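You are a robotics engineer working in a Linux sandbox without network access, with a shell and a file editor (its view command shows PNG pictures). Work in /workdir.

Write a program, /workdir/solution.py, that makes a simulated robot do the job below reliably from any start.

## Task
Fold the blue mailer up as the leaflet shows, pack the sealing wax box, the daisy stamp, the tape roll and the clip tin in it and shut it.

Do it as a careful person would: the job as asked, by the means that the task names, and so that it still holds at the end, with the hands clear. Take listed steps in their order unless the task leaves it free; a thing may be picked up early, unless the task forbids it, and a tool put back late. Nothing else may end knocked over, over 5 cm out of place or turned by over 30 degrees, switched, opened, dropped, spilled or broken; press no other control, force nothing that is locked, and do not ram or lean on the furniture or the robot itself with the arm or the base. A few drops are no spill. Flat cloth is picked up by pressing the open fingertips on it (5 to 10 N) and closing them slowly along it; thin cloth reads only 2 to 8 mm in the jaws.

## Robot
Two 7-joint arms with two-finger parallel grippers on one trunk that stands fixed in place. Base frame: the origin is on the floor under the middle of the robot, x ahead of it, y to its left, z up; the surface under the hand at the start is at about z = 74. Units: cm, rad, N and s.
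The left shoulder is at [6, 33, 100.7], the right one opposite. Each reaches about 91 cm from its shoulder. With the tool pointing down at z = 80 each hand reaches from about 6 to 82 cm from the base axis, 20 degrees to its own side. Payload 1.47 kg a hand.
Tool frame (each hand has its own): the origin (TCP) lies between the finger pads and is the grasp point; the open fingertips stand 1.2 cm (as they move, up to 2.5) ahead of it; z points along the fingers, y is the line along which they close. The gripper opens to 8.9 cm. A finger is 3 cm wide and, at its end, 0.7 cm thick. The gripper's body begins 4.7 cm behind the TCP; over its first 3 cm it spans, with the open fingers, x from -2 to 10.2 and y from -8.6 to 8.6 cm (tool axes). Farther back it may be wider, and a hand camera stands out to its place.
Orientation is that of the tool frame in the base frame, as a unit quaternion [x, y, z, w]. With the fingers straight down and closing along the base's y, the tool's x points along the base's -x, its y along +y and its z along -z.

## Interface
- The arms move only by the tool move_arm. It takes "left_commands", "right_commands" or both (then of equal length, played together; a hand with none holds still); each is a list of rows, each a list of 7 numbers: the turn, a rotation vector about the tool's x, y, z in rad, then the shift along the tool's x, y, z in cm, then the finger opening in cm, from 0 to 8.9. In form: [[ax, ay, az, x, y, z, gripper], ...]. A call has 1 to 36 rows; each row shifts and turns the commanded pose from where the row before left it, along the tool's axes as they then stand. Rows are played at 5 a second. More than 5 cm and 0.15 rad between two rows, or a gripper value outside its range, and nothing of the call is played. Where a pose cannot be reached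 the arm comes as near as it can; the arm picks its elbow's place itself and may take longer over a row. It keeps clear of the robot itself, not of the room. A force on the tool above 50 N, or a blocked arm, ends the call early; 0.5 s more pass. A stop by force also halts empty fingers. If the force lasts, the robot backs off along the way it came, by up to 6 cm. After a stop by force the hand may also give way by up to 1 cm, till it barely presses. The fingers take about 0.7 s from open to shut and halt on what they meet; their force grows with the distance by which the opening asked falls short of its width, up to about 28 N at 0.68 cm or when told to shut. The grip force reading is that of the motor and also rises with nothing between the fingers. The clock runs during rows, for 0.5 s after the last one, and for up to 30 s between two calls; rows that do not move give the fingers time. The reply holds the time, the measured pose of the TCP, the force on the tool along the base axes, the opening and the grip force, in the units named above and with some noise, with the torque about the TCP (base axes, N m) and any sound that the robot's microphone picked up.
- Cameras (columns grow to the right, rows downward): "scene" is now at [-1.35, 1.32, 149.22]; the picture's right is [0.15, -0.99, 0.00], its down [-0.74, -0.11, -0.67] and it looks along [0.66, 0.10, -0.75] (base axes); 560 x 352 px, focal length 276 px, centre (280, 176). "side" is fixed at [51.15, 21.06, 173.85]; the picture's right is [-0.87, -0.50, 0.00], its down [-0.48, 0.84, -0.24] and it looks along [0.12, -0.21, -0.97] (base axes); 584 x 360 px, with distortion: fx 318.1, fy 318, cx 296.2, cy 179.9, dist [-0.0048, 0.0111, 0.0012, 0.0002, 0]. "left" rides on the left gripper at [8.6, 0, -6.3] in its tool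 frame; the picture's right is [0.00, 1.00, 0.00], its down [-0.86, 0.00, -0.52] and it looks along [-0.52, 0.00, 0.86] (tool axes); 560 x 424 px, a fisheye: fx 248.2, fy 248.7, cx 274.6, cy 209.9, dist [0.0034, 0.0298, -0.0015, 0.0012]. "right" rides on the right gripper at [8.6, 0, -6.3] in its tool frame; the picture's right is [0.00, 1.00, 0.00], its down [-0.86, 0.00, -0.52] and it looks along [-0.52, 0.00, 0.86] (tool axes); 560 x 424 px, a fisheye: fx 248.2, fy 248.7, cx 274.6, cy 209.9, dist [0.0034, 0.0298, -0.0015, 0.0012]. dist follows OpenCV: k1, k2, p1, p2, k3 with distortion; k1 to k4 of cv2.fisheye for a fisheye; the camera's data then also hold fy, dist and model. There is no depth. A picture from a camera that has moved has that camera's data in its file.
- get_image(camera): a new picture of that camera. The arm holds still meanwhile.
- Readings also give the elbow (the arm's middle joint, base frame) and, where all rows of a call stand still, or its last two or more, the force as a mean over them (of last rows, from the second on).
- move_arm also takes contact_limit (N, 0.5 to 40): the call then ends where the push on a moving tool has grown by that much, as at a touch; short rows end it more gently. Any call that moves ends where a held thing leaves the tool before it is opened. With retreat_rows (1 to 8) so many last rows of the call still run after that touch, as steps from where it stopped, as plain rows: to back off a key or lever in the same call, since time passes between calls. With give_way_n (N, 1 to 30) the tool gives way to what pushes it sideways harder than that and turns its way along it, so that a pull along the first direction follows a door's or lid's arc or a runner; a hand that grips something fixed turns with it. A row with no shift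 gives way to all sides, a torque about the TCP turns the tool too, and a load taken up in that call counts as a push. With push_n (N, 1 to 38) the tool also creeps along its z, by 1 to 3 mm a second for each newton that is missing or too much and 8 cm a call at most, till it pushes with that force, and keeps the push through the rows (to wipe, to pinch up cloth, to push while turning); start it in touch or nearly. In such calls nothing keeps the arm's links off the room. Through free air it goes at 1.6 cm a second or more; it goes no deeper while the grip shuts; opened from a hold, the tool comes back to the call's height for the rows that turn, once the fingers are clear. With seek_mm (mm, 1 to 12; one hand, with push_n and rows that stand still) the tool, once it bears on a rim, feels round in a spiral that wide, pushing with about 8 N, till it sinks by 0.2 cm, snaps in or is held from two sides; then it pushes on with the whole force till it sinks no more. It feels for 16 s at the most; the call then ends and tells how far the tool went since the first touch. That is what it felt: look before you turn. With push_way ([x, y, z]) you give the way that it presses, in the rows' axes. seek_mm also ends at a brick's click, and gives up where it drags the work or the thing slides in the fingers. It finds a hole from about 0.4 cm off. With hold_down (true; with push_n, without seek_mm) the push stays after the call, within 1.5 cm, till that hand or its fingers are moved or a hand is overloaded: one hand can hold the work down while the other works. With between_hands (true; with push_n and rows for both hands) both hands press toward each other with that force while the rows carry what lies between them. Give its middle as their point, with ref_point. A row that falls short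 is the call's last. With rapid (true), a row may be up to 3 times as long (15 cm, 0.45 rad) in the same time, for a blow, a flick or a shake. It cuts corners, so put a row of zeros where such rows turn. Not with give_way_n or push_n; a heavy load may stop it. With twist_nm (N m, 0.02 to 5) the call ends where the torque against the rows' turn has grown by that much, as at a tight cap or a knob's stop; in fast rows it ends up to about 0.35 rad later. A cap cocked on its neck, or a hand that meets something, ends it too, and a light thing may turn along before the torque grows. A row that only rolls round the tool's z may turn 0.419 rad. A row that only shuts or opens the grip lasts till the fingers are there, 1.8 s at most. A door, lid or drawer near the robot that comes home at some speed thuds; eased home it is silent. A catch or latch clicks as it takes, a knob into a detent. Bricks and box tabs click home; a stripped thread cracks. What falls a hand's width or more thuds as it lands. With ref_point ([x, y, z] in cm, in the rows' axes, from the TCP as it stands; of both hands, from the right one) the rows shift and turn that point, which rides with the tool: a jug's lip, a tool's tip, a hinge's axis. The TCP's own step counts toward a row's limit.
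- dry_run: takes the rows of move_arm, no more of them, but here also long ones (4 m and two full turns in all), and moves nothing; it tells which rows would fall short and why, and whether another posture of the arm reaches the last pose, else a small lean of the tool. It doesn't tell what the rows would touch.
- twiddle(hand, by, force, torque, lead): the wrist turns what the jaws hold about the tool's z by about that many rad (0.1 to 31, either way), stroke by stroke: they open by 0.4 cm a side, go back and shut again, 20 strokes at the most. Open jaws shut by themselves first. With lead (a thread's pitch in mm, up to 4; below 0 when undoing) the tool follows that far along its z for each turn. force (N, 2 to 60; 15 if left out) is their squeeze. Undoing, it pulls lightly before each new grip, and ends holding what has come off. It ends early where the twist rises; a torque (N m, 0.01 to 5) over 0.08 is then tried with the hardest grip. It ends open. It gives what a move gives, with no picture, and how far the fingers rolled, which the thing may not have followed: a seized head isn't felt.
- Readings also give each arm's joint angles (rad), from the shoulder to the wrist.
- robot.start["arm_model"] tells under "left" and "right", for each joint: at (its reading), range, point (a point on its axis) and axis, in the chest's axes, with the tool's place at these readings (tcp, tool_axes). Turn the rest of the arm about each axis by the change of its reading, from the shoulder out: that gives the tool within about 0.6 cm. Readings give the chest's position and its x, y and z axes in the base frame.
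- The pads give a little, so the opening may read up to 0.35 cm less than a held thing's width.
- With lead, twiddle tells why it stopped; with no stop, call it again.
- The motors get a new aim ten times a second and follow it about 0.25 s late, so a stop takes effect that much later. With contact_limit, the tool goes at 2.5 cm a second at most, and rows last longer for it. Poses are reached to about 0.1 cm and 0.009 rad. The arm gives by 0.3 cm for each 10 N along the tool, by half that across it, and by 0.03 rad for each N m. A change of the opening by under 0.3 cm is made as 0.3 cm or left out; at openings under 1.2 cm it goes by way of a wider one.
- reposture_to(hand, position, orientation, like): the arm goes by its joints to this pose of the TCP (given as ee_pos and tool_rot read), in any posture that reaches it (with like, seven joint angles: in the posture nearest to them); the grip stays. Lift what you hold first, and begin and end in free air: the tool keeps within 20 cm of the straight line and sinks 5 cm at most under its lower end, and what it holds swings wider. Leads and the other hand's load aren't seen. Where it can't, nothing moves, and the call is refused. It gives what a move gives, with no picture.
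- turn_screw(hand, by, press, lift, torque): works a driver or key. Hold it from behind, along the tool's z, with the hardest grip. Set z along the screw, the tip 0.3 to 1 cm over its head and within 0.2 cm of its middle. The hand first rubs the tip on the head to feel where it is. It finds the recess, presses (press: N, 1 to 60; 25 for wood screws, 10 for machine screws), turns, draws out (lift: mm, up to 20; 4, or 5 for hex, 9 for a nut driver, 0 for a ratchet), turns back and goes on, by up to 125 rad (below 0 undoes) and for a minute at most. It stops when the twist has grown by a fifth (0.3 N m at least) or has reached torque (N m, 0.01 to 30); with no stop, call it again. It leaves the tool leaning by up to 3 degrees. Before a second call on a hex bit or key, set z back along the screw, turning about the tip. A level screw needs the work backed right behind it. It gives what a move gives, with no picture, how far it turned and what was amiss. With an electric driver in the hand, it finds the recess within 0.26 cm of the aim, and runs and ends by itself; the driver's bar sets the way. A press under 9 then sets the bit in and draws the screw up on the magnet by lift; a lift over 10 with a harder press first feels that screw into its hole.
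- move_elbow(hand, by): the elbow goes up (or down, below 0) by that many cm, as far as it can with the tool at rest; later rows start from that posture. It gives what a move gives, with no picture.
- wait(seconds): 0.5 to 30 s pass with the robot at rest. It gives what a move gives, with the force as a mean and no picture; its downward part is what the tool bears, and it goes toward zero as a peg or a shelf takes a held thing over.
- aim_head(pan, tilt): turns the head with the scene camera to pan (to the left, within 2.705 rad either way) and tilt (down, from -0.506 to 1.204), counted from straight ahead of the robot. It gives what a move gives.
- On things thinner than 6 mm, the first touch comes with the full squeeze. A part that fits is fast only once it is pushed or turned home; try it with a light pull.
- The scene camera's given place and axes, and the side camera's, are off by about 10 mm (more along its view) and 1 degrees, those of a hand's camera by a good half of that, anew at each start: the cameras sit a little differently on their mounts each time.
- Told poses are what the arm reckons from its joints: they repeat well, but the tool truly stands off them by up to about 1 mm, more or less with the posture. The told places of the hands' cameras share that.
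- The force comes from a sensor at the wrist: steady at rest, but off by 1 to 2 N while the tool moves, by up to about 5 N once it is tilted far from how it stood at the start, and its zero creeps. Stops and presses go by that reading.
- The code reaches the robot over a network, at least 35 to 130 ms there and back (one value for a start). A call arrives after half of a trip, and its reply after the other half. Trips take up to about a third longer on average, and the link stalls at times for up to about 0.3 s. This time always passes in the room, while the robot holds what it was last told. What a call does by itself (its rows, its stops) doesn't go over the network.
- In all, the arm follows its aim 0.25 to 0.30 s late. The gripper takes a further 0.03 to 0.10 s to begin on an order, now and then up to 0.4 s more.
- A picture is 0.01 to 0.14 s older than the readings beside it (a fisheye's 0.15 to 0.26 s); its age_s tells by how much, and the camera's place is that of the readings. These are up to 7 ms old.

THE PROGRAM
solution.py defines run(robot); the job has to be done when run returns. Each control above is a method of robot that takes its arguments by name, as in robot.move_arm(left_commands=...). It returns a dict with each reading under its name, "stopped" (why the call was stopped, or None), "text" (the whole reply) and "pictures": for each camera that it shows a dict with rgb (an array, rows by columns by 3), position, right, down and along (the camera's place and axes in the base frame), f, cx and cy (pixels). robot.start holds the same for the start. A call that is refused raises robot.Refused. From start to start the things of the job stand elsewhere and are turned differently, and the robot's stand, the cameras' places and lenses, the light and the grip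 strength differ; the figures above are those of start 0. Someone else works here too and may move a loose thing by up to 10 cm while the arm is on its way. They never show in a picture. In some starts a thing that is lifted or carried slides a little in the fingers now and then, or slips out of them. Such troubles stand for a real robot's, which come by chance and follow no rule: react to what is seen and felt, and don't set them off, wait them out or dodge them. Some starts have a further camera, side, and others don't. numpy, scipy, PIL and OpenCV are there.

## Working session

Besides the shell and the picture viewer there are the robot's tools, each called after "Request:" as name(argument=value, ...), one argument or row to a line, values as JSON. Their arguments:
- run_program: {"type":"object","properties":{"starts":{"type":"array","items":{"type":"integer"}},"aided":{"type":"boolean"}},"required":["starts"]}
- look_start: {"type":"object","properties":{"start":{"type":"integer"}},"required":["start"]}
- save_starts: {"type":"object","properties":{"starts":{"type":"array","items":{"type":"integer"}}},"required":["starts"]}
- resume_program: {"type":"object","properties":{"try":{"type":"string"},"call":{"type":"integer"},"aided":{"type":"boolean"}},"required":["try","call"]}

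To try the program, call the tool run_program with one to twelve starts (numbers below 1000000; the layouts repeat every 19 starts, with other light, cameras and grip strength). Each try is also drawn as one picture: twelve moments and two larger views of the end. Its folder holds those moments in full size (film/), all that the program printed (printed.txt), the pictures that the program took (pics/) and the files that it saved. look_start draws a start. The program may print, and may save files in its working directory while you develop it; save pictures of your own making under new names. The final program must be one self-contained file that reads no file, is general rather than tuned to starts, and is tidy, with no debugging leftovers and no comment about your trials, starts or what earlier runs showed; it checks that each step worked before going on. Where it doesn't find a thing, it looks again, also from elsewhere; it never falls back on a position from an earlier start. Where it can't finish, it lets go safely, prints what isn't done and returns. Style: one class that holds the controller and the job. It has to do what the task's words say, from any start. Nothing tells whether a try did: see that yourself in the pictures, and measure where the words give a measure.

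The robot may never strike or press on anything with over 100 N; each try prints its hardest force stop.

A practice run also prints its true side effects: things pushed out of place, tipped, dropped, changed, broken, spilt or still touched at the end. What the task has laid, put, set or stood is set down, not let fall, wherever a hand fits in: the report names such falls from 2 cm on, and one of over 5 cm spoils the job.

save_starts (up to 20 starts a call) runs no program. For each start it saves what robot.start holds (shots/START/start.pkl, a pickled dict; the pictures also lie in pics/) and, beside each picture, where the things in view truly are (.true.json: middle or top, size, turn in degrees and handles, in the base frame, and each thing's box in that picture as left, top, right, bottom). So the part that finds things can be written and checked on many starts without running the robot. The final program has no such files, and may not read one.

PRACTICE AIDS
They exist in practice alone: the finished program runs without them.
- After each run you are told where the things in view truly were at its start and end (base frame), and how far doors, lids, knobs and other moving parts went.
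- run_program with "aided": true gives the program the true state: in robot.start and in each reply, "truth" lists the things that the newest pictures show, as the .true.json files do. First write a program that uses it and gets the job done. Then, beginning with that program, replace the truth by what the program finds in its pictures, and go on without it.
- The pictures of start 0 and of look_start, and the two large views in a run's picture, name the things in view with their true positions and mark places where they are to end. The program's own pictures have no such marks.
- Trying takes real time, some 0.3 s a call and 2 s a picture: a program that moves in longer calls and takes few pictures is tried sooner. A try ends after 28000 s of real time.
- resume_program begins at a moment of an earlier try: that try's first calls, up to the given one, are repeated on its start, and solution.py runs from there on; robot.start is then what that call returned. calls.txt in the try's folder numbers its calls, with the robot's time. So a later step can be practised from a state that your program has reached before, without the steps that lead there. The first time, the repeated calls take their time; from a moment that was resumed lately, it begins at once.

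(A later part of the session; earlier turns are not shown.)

```bash
cd /workdir && ls && cat lib2.py
```

```text
__pycache__
cam.py
exp.py
fake.py
iktest.py
kin.py
lg
lib0.py
lib1.py
lib2.py
mk
model.py
mont.py
opt.py
pics
post.py
runs
shots
solution.py
start0
steps.py
tail.py
tmp
import numpy as np, cv2, time, pickle
from scipy.spatial.transform import Rotation as Rot
np.set_printoptions(precision=2, suppress=True, linewidth=200)
L, R = 'left', 'right'
REC = []
LOG = open('log.txt', 'w')
def log(*a):
    print(*a, file=LOG, flush=True)
rad, deg = np.radians, np.degrees
sin = lambda a: np.sin(rad(a)); cos = lambda a: np.cos(rad(a))
Ry=lambda a: Rot.from_euler('y',a,degrees=True).as_matrix()
Rz=lambda a: Rot.from_euler('z',a,degrees=True).as_matrix()
D = np.diag([1., -1., -1.])
DOWN = (0, 0, -1)
def unit(v):
    v = np.asarray(v, float); return v / np.linalg.norm(v)
def tipz(g):
    return 1.2 - 4.204 + np.sqrt(5.5 ** 2 - (3.5465 - (8.89 - g) / 2) ** 2)
def lean(az, tilt, yaw=None):
    """tool points `tilt` from straight down toward azimuth az; yaw = heading of its x before leaning"""
    return np.array([tilt * cos(az), tilt * sin(az), az if yaw is None else yaw], float)
def mat(s):
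    az = deg(np.arctan2(s[1], s[0]))
    return Rz(az) @ Ry(-np.hypot(s[0], s[1])) @ Rz(s[2] - az) @ D
def split(M, near):
    z = M[:, 2]; s = lean(deg(np.arctan2(z[1], z[0])), deg(np.arccos(np.clip(-z[2], -1, 1))), 0)
    x = (mat(s) @ D).T @ M[:, 0]
    s[2] = (deg(np.arctan2(x[1], x[0])) - near + 180) % 360 - 180 + near
    return s
def rect(u0,u1,v0,v1): return [(u0,v0),(u1,v0),(u1,v1),(u0,v1)]
# name: parent, point on hinge, outward direction, outline
P = {'base': (None,(0,0),(1,0),rect(-5.6,5.6,-9.08,9.08)),
 'front': ('base',(-5.6,0),(-1,0),rect(-11.2,-5.6,-8.84,8.84)),
 'back': ('base',(5.6,0),(1,0),rect(5.6,11.2,-8.84,8.84)),
 'lid': ('back',(11.2,0),(1,0),rect(11.2,21.8,-8.0,8.0)),
 'tuck': ('lid',(21.8,0),(1,0),[(21.8,-7.65),(24.6,-7.65),(26.2,-7),(26.9,-5.4),(26.9,5.4),(26.2,7),(24.6,7.65),(21.8,7.65)])}
for s,n in ((1,'L'),(-1,'R')):
    for t,w,m in ((-1,'front','f'),(1,'back','b')):
        P['ear'+m+n]=(w,(0,s*8.84),(0,s),[(t*u,s*v) for u,v in [(5.8,8.84),(11,8.84),(11,11.2),(9.5,13.8),(5.8,13.8)]])
    P['outer'+n]=('base',(0,s*9.08),(0,s),rect(-5.55,5.55,s*9.08,s*14.78))
    P['top'+n]=('outer'+n,(0,s*14.78),(0,s),rect(-5.4,5.4,s*14.78,s*15.26))
    P['inner'+n]=('top'+n,(0,s*15.26),(0,s),[(-5.3,s*15.26),(5.3,s*15.26),(5,s*20.7),(-5,s*20.7)])
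    P['wing'+n]=('lid',(0,s*7.9),(0,s),[(u,s*v) for u,v in [(11.35,7.9),(11.6,9),(12.3,10.1),(13.3,11.1),(14.6,12),(16,12.8),(19.75,12.8),(21.4,7.9)]])
def frames(ang):
    F={}
    for n,(par,p,d,_) in P.items():
        if par is None: F[n]=np.eye(4); F[n][2,3]=0.09; continue
        M=Rot.from_rotvec(np.radians(ang.get(n,0))*np.cross([*d,0],[0,0,1])).as_matrix(); T=np.eye(4); T[:3,:3]=M; q=np.array([*p,0.]); T[:3,3]=q-M@q
        F[n]=F[par]@T
    return F
def on(ang,n,u,v,side=-1):
    T=frames(ang)[n]; return (T@[u,v,side*.09,1])[:3], -side*T[:3,2]

HAND = {1: L, -1: R}
PARK = {L: ((42, 36, 104), lean(0, 0, 0), (-0.08, -0.4, 0, 2.25, 0, 1.29, -0.08)),
        R: ((45, -8, 104), lean(0, 0, 30), (0.57, -0.05, 0, 1.92, 0, 1.28, 0.05))}
class Stop(Exception): pass
class Base:
    def __init__(self, robot):
        self.robot = robot; self.last = robot.start
        self.pose = {}; self.gap = {}; self.n = 0
        self.z = 74.0; self.T = {}
        for h in (L, R):
            self.sync(h, 0); self.gap[h] = min(8.9, robot.start[h + '_finger_gap'])
        self.keep(robot.start)

    def keep(self, r):
        for t in r.get('truth', []) or []: self.T[t['name']] = t

    def read(self, h, near):
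        return np.array(self.last[h + '_ee_pos'], float), split(Rot.from_quat(self.last[h + '_tool_rot']).as_matrix(), near)

    def sync(self, h, near):
        self.pose[h] = self.read(h, near)

    def call(self, name, **kw):
        self.n += 1
        before = {h: self.last[h + '_joint angles'] for h in (L, R)}
        r = getattr(self.robot, name)(**kw)
        if name == 'move_arm':
            REC.append((self.n, kw, before, {h: r[h + '_joint angles'] for h in (L, R)}, r['stopped'])); pickle.dump((self.robot.start.get('arm_model'), REC), open('rec.pkl', 'wb'))
        if 'left_ee_pos' in r: self.last = r
        self.keep(r)
        return r

    def pic(self, cam):
        return self.call('get_image', camera=cam)

    def shots(self, *cams):
        for c in cams: self.pic(c)

    def go(self, left=None, right=None, step=4.0, turn=0.14, **kw):
        W = {h: ([w] if isinstance(w, tuple) else list(w)) for h, w in ((L, left), (R, right)) if w is not None}
        m = max(len(w) for w in W.values())
        for h in W: W[h] += [W[h][-1]] * (m - len(W[h]))
        dense = {h: [(*self.pose[h], self.gap[h])] for h in W}
        for i in range(m):
            seg = {h: (*dense[h][-1][:2], np.asarray(W[h][i][0], float), W[h][i][1]) for h in W}
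            k = max(max(1, int(np.ceil(max(np.linalg.norm(q - p) / step, rad(np.linalg.norm(t - s)) / turn) - 1e-6))) for p, s, q, t in seg.values())
            for h, (p, s, q, t) in seg.items():
                dense[h] += [(p + (q - p) * j / k, s + (t - s) * j / k, W[h][i][2]) for j in range(1, k + 1)]
        n = len(next(iter(dense.values()))) - 1
        for a in range(0, n, 36):
            rows = {}
            for h in W:
                part = dense[h][a:a + 37]; rows[h + '_commands'] = []
                for (p, s, _), (q, t, g) in zip(part, part[1:]):
                    M = mat(s)
                    rows[h + '_commands'].append([float(v) for v in (*Rot.from_matrix(M.T @ mat(t)).as_rotvec(), *(M.T @ (q - p)), g)])
            r = self.call('move_arm', **rows, **kw)
            short = 'short' in r['text']
            if r['stopped'] or short: break
        extra = [l for l in r['text'].split('\n') if not l.startswith(('clock', 'left_', 'right_', 'chest', 'head pan', 'hardest', 'stops so', 'truth')) and 'joints allow' not in l]
        if extra: log(f'#{self.n} !!', ' / '.join(extra)[:300])
        for h in W:
            self.gap[h] = W[h][-1][2]
            want = dense[h][-1][:2]; self.sync(h, (self.pose[h][1][2] + want[1][2]) / 2); got = self.pose[h]
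            d = np.linalg.norm(want[0] - got[0]); a = Rot.from_matrix(mat(want[1]).T @ mat(got[1])).magnitude()
            f = np.linalg.norm(r[h + '_wrist_force'])
            if r['stopped'] or short or 'push_n' in kw or 'give_way_n' in kw or (f < 3 and (d > 0.45 or a > 0.04)):
                log(f'#{self.n} resync {h} {d:.2f} {a:.3f}', r[h + '_joint angles'])
            else:
                self.pose[h] = want
        if short or (r['stopped'] and 'contact_limit' not in kw): raise Stop()
        return r

    def one(self, h, path, **kw):
        return self.go(**{h: path}, **kw)

    def ready(self, h, key, w):
        """take the arm by its joints to the first waypoint of a move"""
        self.key = key; p, s, g = w
        for i in range(4):
            try:
                self.call('reposture_to', hand=h, position=[float(v) for v in p], orientation=[float(v) for v in Rot.from_matrix(mat(s)).as_quat()], like=list(POSTURE.get((key, h), PARK[h][2]))); break
            except self.robot.Refused as e: log('refused', key, h, e)
        else: raise Stop()
        self.sync(h, s[2])

    def park(self, *hands):
        for h in hands: self.ready(h, 'park', (*PARK[h][:2], 0))

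    def setpose(self, xy, th):
        self.o = np.array([xy[0], xy[1], self.z]); self.th = th; self.B = Rz(th)

    def locate(self, cam='scene'):
        if cam: self.pic(cam)
        m = self.T['blue mailer']
        self.setpose(m['centre'], (m['yaw'] + 90 + 90) % 360 - 90)
        log(f'#{self.n} locate', self.o, self.th, 'tilt', m['tilt'], 'clock', self.last['clock'])

    def W(self, p, s, g, at=(0, 0, 0)):
        s = self.B @ s + [0, 0, self.th]
        return (self.o + self.B @ np.asarray(p, float) - mat(s) @ (np.asarray(at, float) + [0, 0, tipz(g)]), s, g)

    def touch(self, p, s, d=DOWN, g=0):
        """waypoint at which the fingertip corner foremost along d is at p (blank frame)"""
        e = mat(s).T @ unit(d)
        return self.W(p, s, g, (1.5 * np.tanh(8 * e[0]), 0.45 * np.tanh(4 * e[1]), 0))

    def here(self, h, d=(0, 0, 0), g=None):
        return (self.pose[h][0] + d, self.pose[h][1], self.gap[h] if g is None else g)

    def tip(self, h, at=(0, 0, 0)):
        M = Rot.from_quat(self.last[h + '_tool_rot']).as_matrix()
        p = np.array(self.last[h + '_ee_pos']) + M @ (np.asarray(at, float) + [0, 0, tipz(self.last[h + '_finger_gap'])])
        return self.B.T @ (p - self.o)

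    def say(self, tag='', hands=(L, R), at=(0, 0, 0), joints=False):
        r = self.last; f = lambda v: '[' + ' '.join(f'{x:.1f}' for x in v) + ']'
        s = ' '.join(f"{h[0].upper()} {f(self.tip(h, at))} F{f(self.B.T @ np.array(r[h + '_wrist_force']))}" + (f" g{r[h + '_finger_gap']} J{f(r[h + '_joint angles'])}" if joints else '') for h in hands)
        now = {t['name'][12:]: t['now'] for t in r.get('truth', []) if 'now' in t}
        old = getattr(self, 'old', {})
        ang = ', '.join(f"{k} {v:.0f}" for k, v in now.items() if abs(v - old.get(k, 0)) > 0.9).replace('left ', 'L').replace('right ', 'R').replace(' wall', '')
        self.old = {**old, **{k: v for k, v in now.items() if abs(v - old.get(k, 0)) > 0.9}}
        m = [t for t in r.get('truth', []) if t['name'] == 'blue mailer']
        ms = f"{f(self.B.T @ (np.array(m[0]['centre']) - self.o))} y{(m[0]['yaw'] + 90 - self.th + 180) % 360 - 180:.0f} t{m[0]['tilt']}" if m else ''
        log(f"#{self.n} {tag}: {s} | {ms} {ang} {(r['stopped'] or '')[:60]}")

    def feel_edge(self):
        x0 = self.o[0] - 19; M = lean(0, 0, 90)
        self.go(right=[([x0, -12, 90], M, 0), ([x0, -12, self.z - 1.5 + tipz(0)], M, 0)])
        r = self.go(right=[([x0 + 16, -12, self.z - 1.5 + tipz(0)], M, 0)], step=0.5, contact_limit=4)
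        self.edge = r['right_ee_pos'][0] + 1.1
        log('edge', self.edge, r['right_wrist_force'])
        self.go(right=[self.here(R, (-2, 0, 0)), self.here(R, (-2, 0, 18))])
```

```bash
cd /workdir && cat steps.py && cat exp.py tail.py post.py && cat mk lg
```

```text
class Job(Base):
    def place(self, x, y, th):
        Ml, Mr = lean(-60, 12, -90), lean(70, 35, 90)
        pl, pr = np.array([0, 14, 0.]), np.array([0, -14, 0.])
        def both(z):
            own = lambda s: self.B.T @ s - [0, 0, self.th]
            return self.touch(pl + [0, 0, z], own(Ml)), self.touch(pr + [0, 0, z], own(Mr))
        for h, w in zip((L, R), both(14)): self.ready(h, 'drag', w)
        self.go(*both(0.8))
        a, b = zip(both(-0.3), both(-0.3)); self.go(list(a), list(b), step=0.4)
        self.say('pressed')
        s = np.array([*self.o[:2], self.th]); e = np.array([x, y, th]); e = s + (e - s) * 1.22
        k = int(np.ceil(max(np.linalg.norm((e - s)[:2]) / 0.8, abs(e - s)[2] / 3)))
        path = []
        for j in range(1, k + 1):
            c = s + (e - s) * j / k; self.setpose(c[:2], c[2]); path.append(both(-0.3))
        a, b = zip(*path); self.go(list(a), list(b)); self.say('dragged')
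        a, b = zip(both(1.5), both(12)); self.go(list(a), list(b))

    def crease_back(self):
        Mh = lean(180, 20, 0); ph = np.array([9.2, 3, 0.])
        M = lean(25, 35); v = -3.5
        self.ready(L, 'pin', self.touch(ph + [0, 0, 12], Mh)); self.ready(R, 'lift', self.touch([-15, v, 8], M, (1, 0, 0)))
        self.go(self.touch(ph + [0, 0, 0.8], Mh), self.touch([-14, v, -1.8], M, (1, 0, 0)))
        self.go([self.touch(ph + [0, 0, -0.5], Mh)] * 2, [self.touch([-9.8, v, -1.8], M, (1, 0, 0))] * 2, step=1.5)
        self.say('held', joints=True)
        def arc(a):
            return self.touch([5.6 - 15.0 * cos(a), v, 15.0 * sin(a)], lean(25, np.interp(a, [0, 90], [35, 55])), (1, 0, 0.3))
        self.go(right=[arc(a) for a in np.linspace(-5, 95, 15)]); self.say('arc', joints=True)
        self.go(right=[arc(a) for a in np.linspace(95, 20, 8)] + [self.touch([-16, v, 3], M, (1, 0, 0)), self.touch([-16, v - 10, 14], M, (1, 0, 0))]); self.say('back')
        self.go([self.touch(ph + [0.5, 0, 2], Mh), self.touch(ph + [3, 0, 22], Mh)]); self.say('released')

    def fold_back(self, a0=38):
        def hold(a, z):
            p = [5.6 - 7.1 * cos(a) + z * sin(a), -5, 7.1 * sin(a) + z * cos(a)]
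            return self.touch(p, lean(0, 52 - a, -90), (-sin(a), 0, -cos(a)))
        push = self.behind
        p, M, g = push(28, 12, -19)
        self.ready(L, 'low pin', hold(a0, 12)); self.ready(R, 'behind', (p + [-8, -6, 16], M, g))
        self.go(hold(a0, 2), (p + [0, 0, 6], M, g))
        self.go([hold(a, 0.3) for a in np.linspace(a0, 3, 9)] + [hold(0, 0), hold(0, -0.45)])
        self.say('held', joints=True)
        self.go(right=[push(28, 12, -19), push(28)], step=2.5); self.say('in', joints=True)
        at = push
        prev = 28
        for a1 in (90, 161):
            self.go(right=[at(a) for a in np.linspace(prev, a1, 15)[1:]]); self.say(f'arc {a1}'); prev = a1
        self.call('wait', seconds=5); self.say('held')
        self.go(right=[push(a, 5, -7) for a in np.linspace(150, 70, 7)] + [push(65, 7, -20)]); self.say('back')
        self.go([hold(0, 1.5), self.here(L, (-6, 3, 14))], [self.here(R, (0, 0, 2)), self.here(R, (-8, -6, 14))]); self.say('released')

    def hold(self, s, z, du=0):
        """the hand on side s presses on the floor of the box"""
        return self.touch([self.hu + du, 4.5 * s, z], lean(-90 * s, 20, 90 * s))

    def press(self, s, u=0):
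        self.hu = u
        h = HAND[s]
        self.ready(h, 'hold', self.hold(s, 16, -4))
        self.one(h, [self.hold(s, 7, -1), self.hold(s, 0.8)])
        self.one(h, [self.hold(s, -0.6)] * 2, step=0.7)
        self.say('held', (h,), joints=True)

    def unpress(self, s):
        self.one(HAND[s], [self.hold(s, 2), self.hold(s, 8, -1), self.hold(s, 18, -4)])

    def fold_front(self, s=-1):
        h = HAND[s]; v = 4.5 * s
        M = lean(-20 * s, 35); F = (1, 0, 0)
        self.ready(h, 'front', self.touch([-15, v + 3 * s, 8], M, F))
        self.one(h, [self.touch([-14, v, -1.8], M, F), self.touch([-9.9, v, -1.8], M, F)])
        arc = lambda a: self.touch([-5.6 - 4.4 * cos(a), v, 4.4 * sin(a)], lean(-20 * s, np.interp(a, [120, 160], [35, 20])), F)
        self.one(h, [arc(a) for a in np.linspace(-20, 158, 20)]); self.say('arc', at=(1.5, 0, 0), joints=True)
        self.call('wait', seconds=5); self.say('held')
        self.one(h, [arc(a) for a in np.linspace(150, 70, 7)] + [self.touch([-11, v + s, 5], M, F), self.touch([-11, v + 5 * s, 12], M, F)]); self.say('back')

    def fold_ear(self, s, t, wall=84):
        h = HAND[s]; n = 'ear' + 'fb'[t > 0] + 'RL'[s > 0]
        def at(b, off=0, dz=0, out=0):
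            p, d = on({'back': wall, 'front': wall, n: b}, n, np.interp(b, [90, 150], [7.8, 6.9]) * t, (8.84 + 3.4 + out) * s)
            M = lean(s * np.interp(b, [0, 50], [-110, -85]), 49, 10 * s) if t > 0 else lean(-62 * s, 26, 0)
            return self.touch(p - off * d + [0, 0, dz], M, d)
        self.ready(h, n[:4], at(-15, 2.5, 22, 2) if t > 0 else at(0, 2.5, 12))
        self.one(h, [at(-15, 2.0, 4, 2), at(-15, 1.5)] if t > 0 else [at(-8, 1.5)])
        self.say('at ear', (h,), joints=True)
        self.one(h, [at(b) for b in np.linspace(-8, 158, 15)]); self.say(f'{n}', (h,))
        self.call('wait', seconds=3)
        self.one(h, [at(b) for b in np.linspace(150, 70, 6)] + [at(65, 1, 3, 3), at(65, 1, 16, 3)]); self.say('back', (h,), joints=True)

    def behind(self, a, r=None, v=None):
        K = np.array([(28, 12, -10.4), (45, 11.5, -10.4), (62, 10.5, -10.2), (77, 8.7, -9.2), (88, 7, -7.6), (98, 5.5, -6.8), (115, 5.1, -6.5), (135, 5, -6), (165, 5, -5.5)])
        if r is None: r, v = np.interp(a, K[:, 0], K[:, 1]), np.interp(a, K[:, 0], K[:, 2])
        az = np.interp(a, [45, 85], [85, 105]) - self.th
        M = lean(az, np.interp(a, [90, 150], [70, 45]), az - 90)
        return self.touch([5.6 + r * cos(a), v, r * sin(a)], M, (-sin(a), 0, cos(a)))

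    def upright(self):
        M = lean(20, 35); F = (1, 0, 0); v = -4.5
        arc = lambda a: self.touch([-5.6 - 4.4 * cos(a), v, 4.4 * sin(a)], M, F)
        out = self.touch([-11, v - 5, 12], M, F)
        self.ready(R, 'front up', out); self.one(R, [arc(55), arc(75)]); self.one(R, [arc(85), arc(94)], step=0.3); self.say('front up')
        self.one(R, [arc(60), out]); self.say('out')
        p, M, g = self.behind(62, 7, -20)
        self.park(R); self.ready(R, 'back up', (p + [-8, -6, 14], M, g))
        self.one(R, [(p, M, g), self.behind(62, 6, -7.5), self.behind(75, 6, -7.5)])
        self.one(R, [self.behind(85, 5.5, -7.3), self.behind(92, 5.2, -7)], step=0.3); self.say('back up')
        self.one(R, [self.behind(62, 6, -7.5), (p, M, g), (p + [-8, -6, 14], M, g)]); self.say('out')

    def jaw(self, s, side, u, w, z, roll, g, tilt=25):
        """the tip of the inner (side -1) or outer (+1) finger at w outside the side wall s"""
        M = Ry(-tilt) @ Rot.from_euler('x', -s * roll, degrees=True).as_matrix() @ D
        return self.W([u, s * (9.08 + w), z], split(M, 0), g, (0, -side * s * g / 2, 0))

    def fold_wing(self, s):
        h = HAND[s]; M = lean(0, 35)
        def hook(a, u=-4.4, r=4.0):
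            return self.W([u, s * (9.08 + r * cos(a) + 1.0 * sin(max(a, 0))), r * sin(a)], M, 0, (1.5, 0, 0))
        self.ready(h, 'wing', hook(20, -10, 12))
        self.one(h, [hook(20, -10, 6), hook(-28, -8, 4.6), hook(-28, -4.4, 4.6)]); self.say('under', (h,), joints=True)
        self.one(h, [hook(a) for a in np.linspace(-20, 88, 14)]); self.say('wing', (h,))
        J = lambda *a, **k: self.jaw(s, *a, **k)
        self.one(h, [J(-1, -5.4, 1.0, 8.6, 0, 0, 35), J(-1, -5.0, 0.3, 9.3, 40, 0, 32), J(-1, -1.4, -1.6, 9.0, 40, 4.5), J(1, -0.2, 0.45, 5.3, 40, 4.5)], step=1.0); self.say('straddled', (h,), joints=True)
        self.one(h, [J(1, -0.2, 0.45, 5.0, 18, 4.5), J(1, -0.2, 0.4, 4.2, 0, 4.0), J(1, -0.2, 0.35, 3.0, 0, 2.9), J(1, -0.2, 0.35, 2.2, 0, 2.7)], step=0.7); self.say('rolled', (h,), joints=True)
        self.one(h, [J(1, -0.2, 0.3 - 0.54 * k / 5, 2.2 + 0.16 * k, 0, 2.7 - 0.54 * k) for k in range(1, 6)]); self.say('squeezed', (h,)); log('   gap', self.last[h + '_finger_gap'])
        for i in range(3):
            self.one(h, [J(1, -0.2, 0.5, 3.0, 0, 2.0)] * 2 + [J(1, -0.2, 0.5, 2.4, 0, 2.0)] + [J(1, -0.2, -0.24, 2.4, 0, 0)] * 4); self.say('pinched', (h,)); log('   gap', self.last[h + '_finger_gap'])
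            if self.last[h + '_finger_gap'] < 0.8: break
        self.one(h, [J(1, -0.2, 0.8, 2.4, 0, 2.2)] * 2 + [J(1, -0.2, 0.8, 8, 0, 2.2), J(1, 0.8, -0.3, 8, 0, 0), J(1, 0.8, -0.3, 7.2, 0, 0)])
        self.one(h, [J(1, 0.8, -0.3, 5.9, 0, 0)], step=0.3); self.say('pressed', (h,))
        self.one(h, [J(1, 0.8, -0.3, 9, 0, 0), J(1, -3, 2, 14, 0, 0)]); self.say('left', (h,))

    def carry(self, s, x, y, th):
        h = HAND[s]; J = lambda *a, **k: self.jaw(s, *a, **k)
        self.ready(h, 'carry', J(1, -3, 1.3, 14, 0, 0))
        self.one(h, [J(1, -0.2, 1.3, 9, 0, 3), J(1, -0.2, 1.3, 2.6, 0, 3)] + [J(1, -0.2, -0.24, 2.6, 0, 0)] * 4)
        self.say('gripped', (h,)); log('   gap', self.last[h + '_finger_gap'])
        self.setpose((x, y), th)
        self.one(h, J(1, -0.2, -0.24, 2.65, 0, 0), step=1.0, turn=0.05); self.say('carried', (h,))
        self.one(h, [J(1, -0.2, 1.0, 2.65, 0, 2.5)] * 3 + [J(1, -0.2, 1.0, 9, 0, 2.5), J(1, -3, 2, 14, 0, 2.5)])

    def lid_grip(self, s, up, g, lid=-8):
        p, d = on({'back': 88, 'lid': lid}, 'lid', 20.8, 3.8 * s, 0)
        M = Ry(4) @ mat(lean(-90 * s, 35, 90 * s))
        return self.W(p + [0.1 * up, 0.3 * s * up, up], split(M, 90 * s), g)

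    def fold_lid_wing(self, s):
        h, o = HAND[s], HAND[-s]; n = 'wing' + 'RL'[s > 0]
        self.ready(o, 'lid', self.lid_grip(-s, 11, 0))
        self.one(o, [self.lid_grip(-s, 10, 6)] * 3 + [self.lid_grip(-s, 0, 6)] + [self.lid_grip(-s, 0, 0)] * 5); self.say('lid held', (o,), joints=True)
        def at(b, off=0, dz=0, out=0):
            p, d = on({'back': 88, 'lid': -8, n: b}, n, 17.3, (7.9 + 3.5 + out) * s)
            M = lean(s * np.interp(b, [0, 50, 150], [-105, -88, -70]), 42, 10 * s)
            return self.touch(p - off * d + [0, 0, dz], M, d)
        self.ready(h, 'flap', at(0, 2.5, 12, 3)); self.one(h, [at(0, 1.5)]); self.say('at wing', (h,), joints=True)
        self.one(h, [at(b) for b in np.linspace(0, 162, 15)]); self.say(n, joints=True)
        self.call('wait', seconds=5)
        self.one(h, [at(b) for b in np.linspace(150, 70, 6)] + [at(65, 2, 3, 3), at(65, 2, 12, 3)]); self.say('back', (h,))
        self.one(o, [self.lid_grip(-s, 0, 4)] * 3 + [self.lid_grip(-s, 10, 4)]); self.say('lid free', (o,))

def main(b):
    b.locate(None); b.park(L, R); b.feel_edge(); Y = b.Y = getattr(b.robot, 'Y', 20); b.park(R); b.go(left=b.here(L, g=0))
    def place(dx, th):
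        for i in range(3):
            if abs(b.o[0] - b.edge - dx) < 0.5 and abs(b.th - th) < 2.5 and abs(b.o[1] - Y) < 1: break
            b.place(b.edge + dx, Y, th); b.park(L, R); b.locate()
    place(3.3, -2)
    b.crease_back(); b.park(L, R); b.fold_back(); b.park(L, R); b.locate()
    b.press(1, 0.5); b.fold_front(-1); b.unpress(1); b.park(L, R); b.locate()
    place(2.7, 0)
    b.press(-1); b.locate(); b.fold_ear(1, 1); b.park(L); b.locate(); b.fold_ear(1, -1); b.unpress(-1); b.park(L, R); b.locate()
    b.press(1); b.locate(); b.fold_ear(-1, 1); b.park(R); b.locate(); b.fold_ear(-1, -1); b.park(R); b.locate()
    b.upright(); b.park(R); b.locate()
    b.fold_wing(-1); b.unpress(1); b.park(L, R); b.locate()
    b.carry(-1, b.edge + 2.9, Y, 0); b.park(R); b.locate()
    b.press(-1); b.locate(); b.fold_wing(1); b.unpress(-1); b.park(L, R); b.locate()
    b.carry(1, b.edge + 7.5, Y - 7, 0); b.park(L); b.locate()
    b.fold_lid_wing(1); b.park(L, R); b.locate()
    b.fold_lid_wing(-1); b.park(L, R); b.locate()
    b.shots('side'); b.say()


def run(robot):
    b = Job(robot)
    try: main(b)
    except Stop: b.say('STOP', joints=True); b.shots('scene', 'side')
POSTURE = {
    ('drag', L): (-0.25, 0.16, 0.15, 2.06, 0.22, 0.85, -1.81),
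    ('drag', R): (-0.03, 0.71, 0.73, 1.64, -0.08, 0.47, -1.05),
    ('pin', L): (0.14, 0.66, 0.01, 1.31, 0.03, 1.52, 0.11),
    ('lift', R): (0.48, 0.47, 0.71, 2.08, -1.41, 0.66, 1.83),
    ('low pin', L): (-0.39, 0.29, 0.76, 2.03, -0.42, 0.7, -0.98),
    ('behind', R): (0.24, 0.4, -0.16, 1.89, 1.46, 1.25, -0.67),
    ('hold', L): (-0.05, -0.07, 0.08, 2.27, 0.43, 1.0, 1.32),
    ('front', R): (0.81, 0.31, 0.3, 2.2, -1.27, 0.52, 1.87),
    ('hold', R): (0.95, 0.47, -0.17, 1.62, 0.42, 0.84, 2.14),
    ('earb', L): (-0.66, 0.9, 0.68, 0.96, 0.25, 1.82, 0.1),
    ('earf', L): (-0.05, -0.39, -0.2, 2.69, 0.53, 0.78, -0.6),
    ('earb', R): (0.23, 0.8, 0.22, 1.05, 0.72, 1.35, 0.37),
    ('earf', R): (-0.57, 1.24, 1.67, 2.2, -1.51, 1.08, 1.71),
    ('front up', R): (-0.18, 0.55, 1.31, 2.22, -1.51, 0.84, 1.76),
    ('back up', R): (0.31, 0.33, -0.24, 2.04, 1.39, 1.37, -0.77),
    ('wing', R): (-0.12, 0.43, 1.06, 2.41, -1.59, 0.8, 2.2),
    ('carry', R): (1.01, 0.34, -0.12, 1.9, -0.48, 0.68, 1.24),
    ('wing', L): (-1.45, -1.45, 1.65, 3.0, 2.24, 1.31, -1.43),
    ('carry', L): (-1.23, -1.01, 1.24, 2.62, 1.36, 0.93, -0.87),
    ('lid', R): (0.25, 0.68, 0.27, 1.09, 0.44, 1.19, 1.91),
    ('flap', L): (-0.2, 0.8, -0.01, 0.94, 0.66, 1.75, -0.03),
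    ('lid', L): (-0.06, 0.46, 0.01, 1.37, 0.61, 1.45, 1.42),
    ('flap', R): (0.15, 0.81, 0.17, 0.98, 0.62, 1.39, 0.32),
}
cd /workdir; cat lib2.py post.py steps.py exp.py tail.py > solution.py; python3 -m py_compile solution.py
#!/bin/bash
d=$(ls -d /workdir/runs/* | sort | tail -${1:-1}); for x in $d; do echo == $x; cat $x/log.txt; done
```

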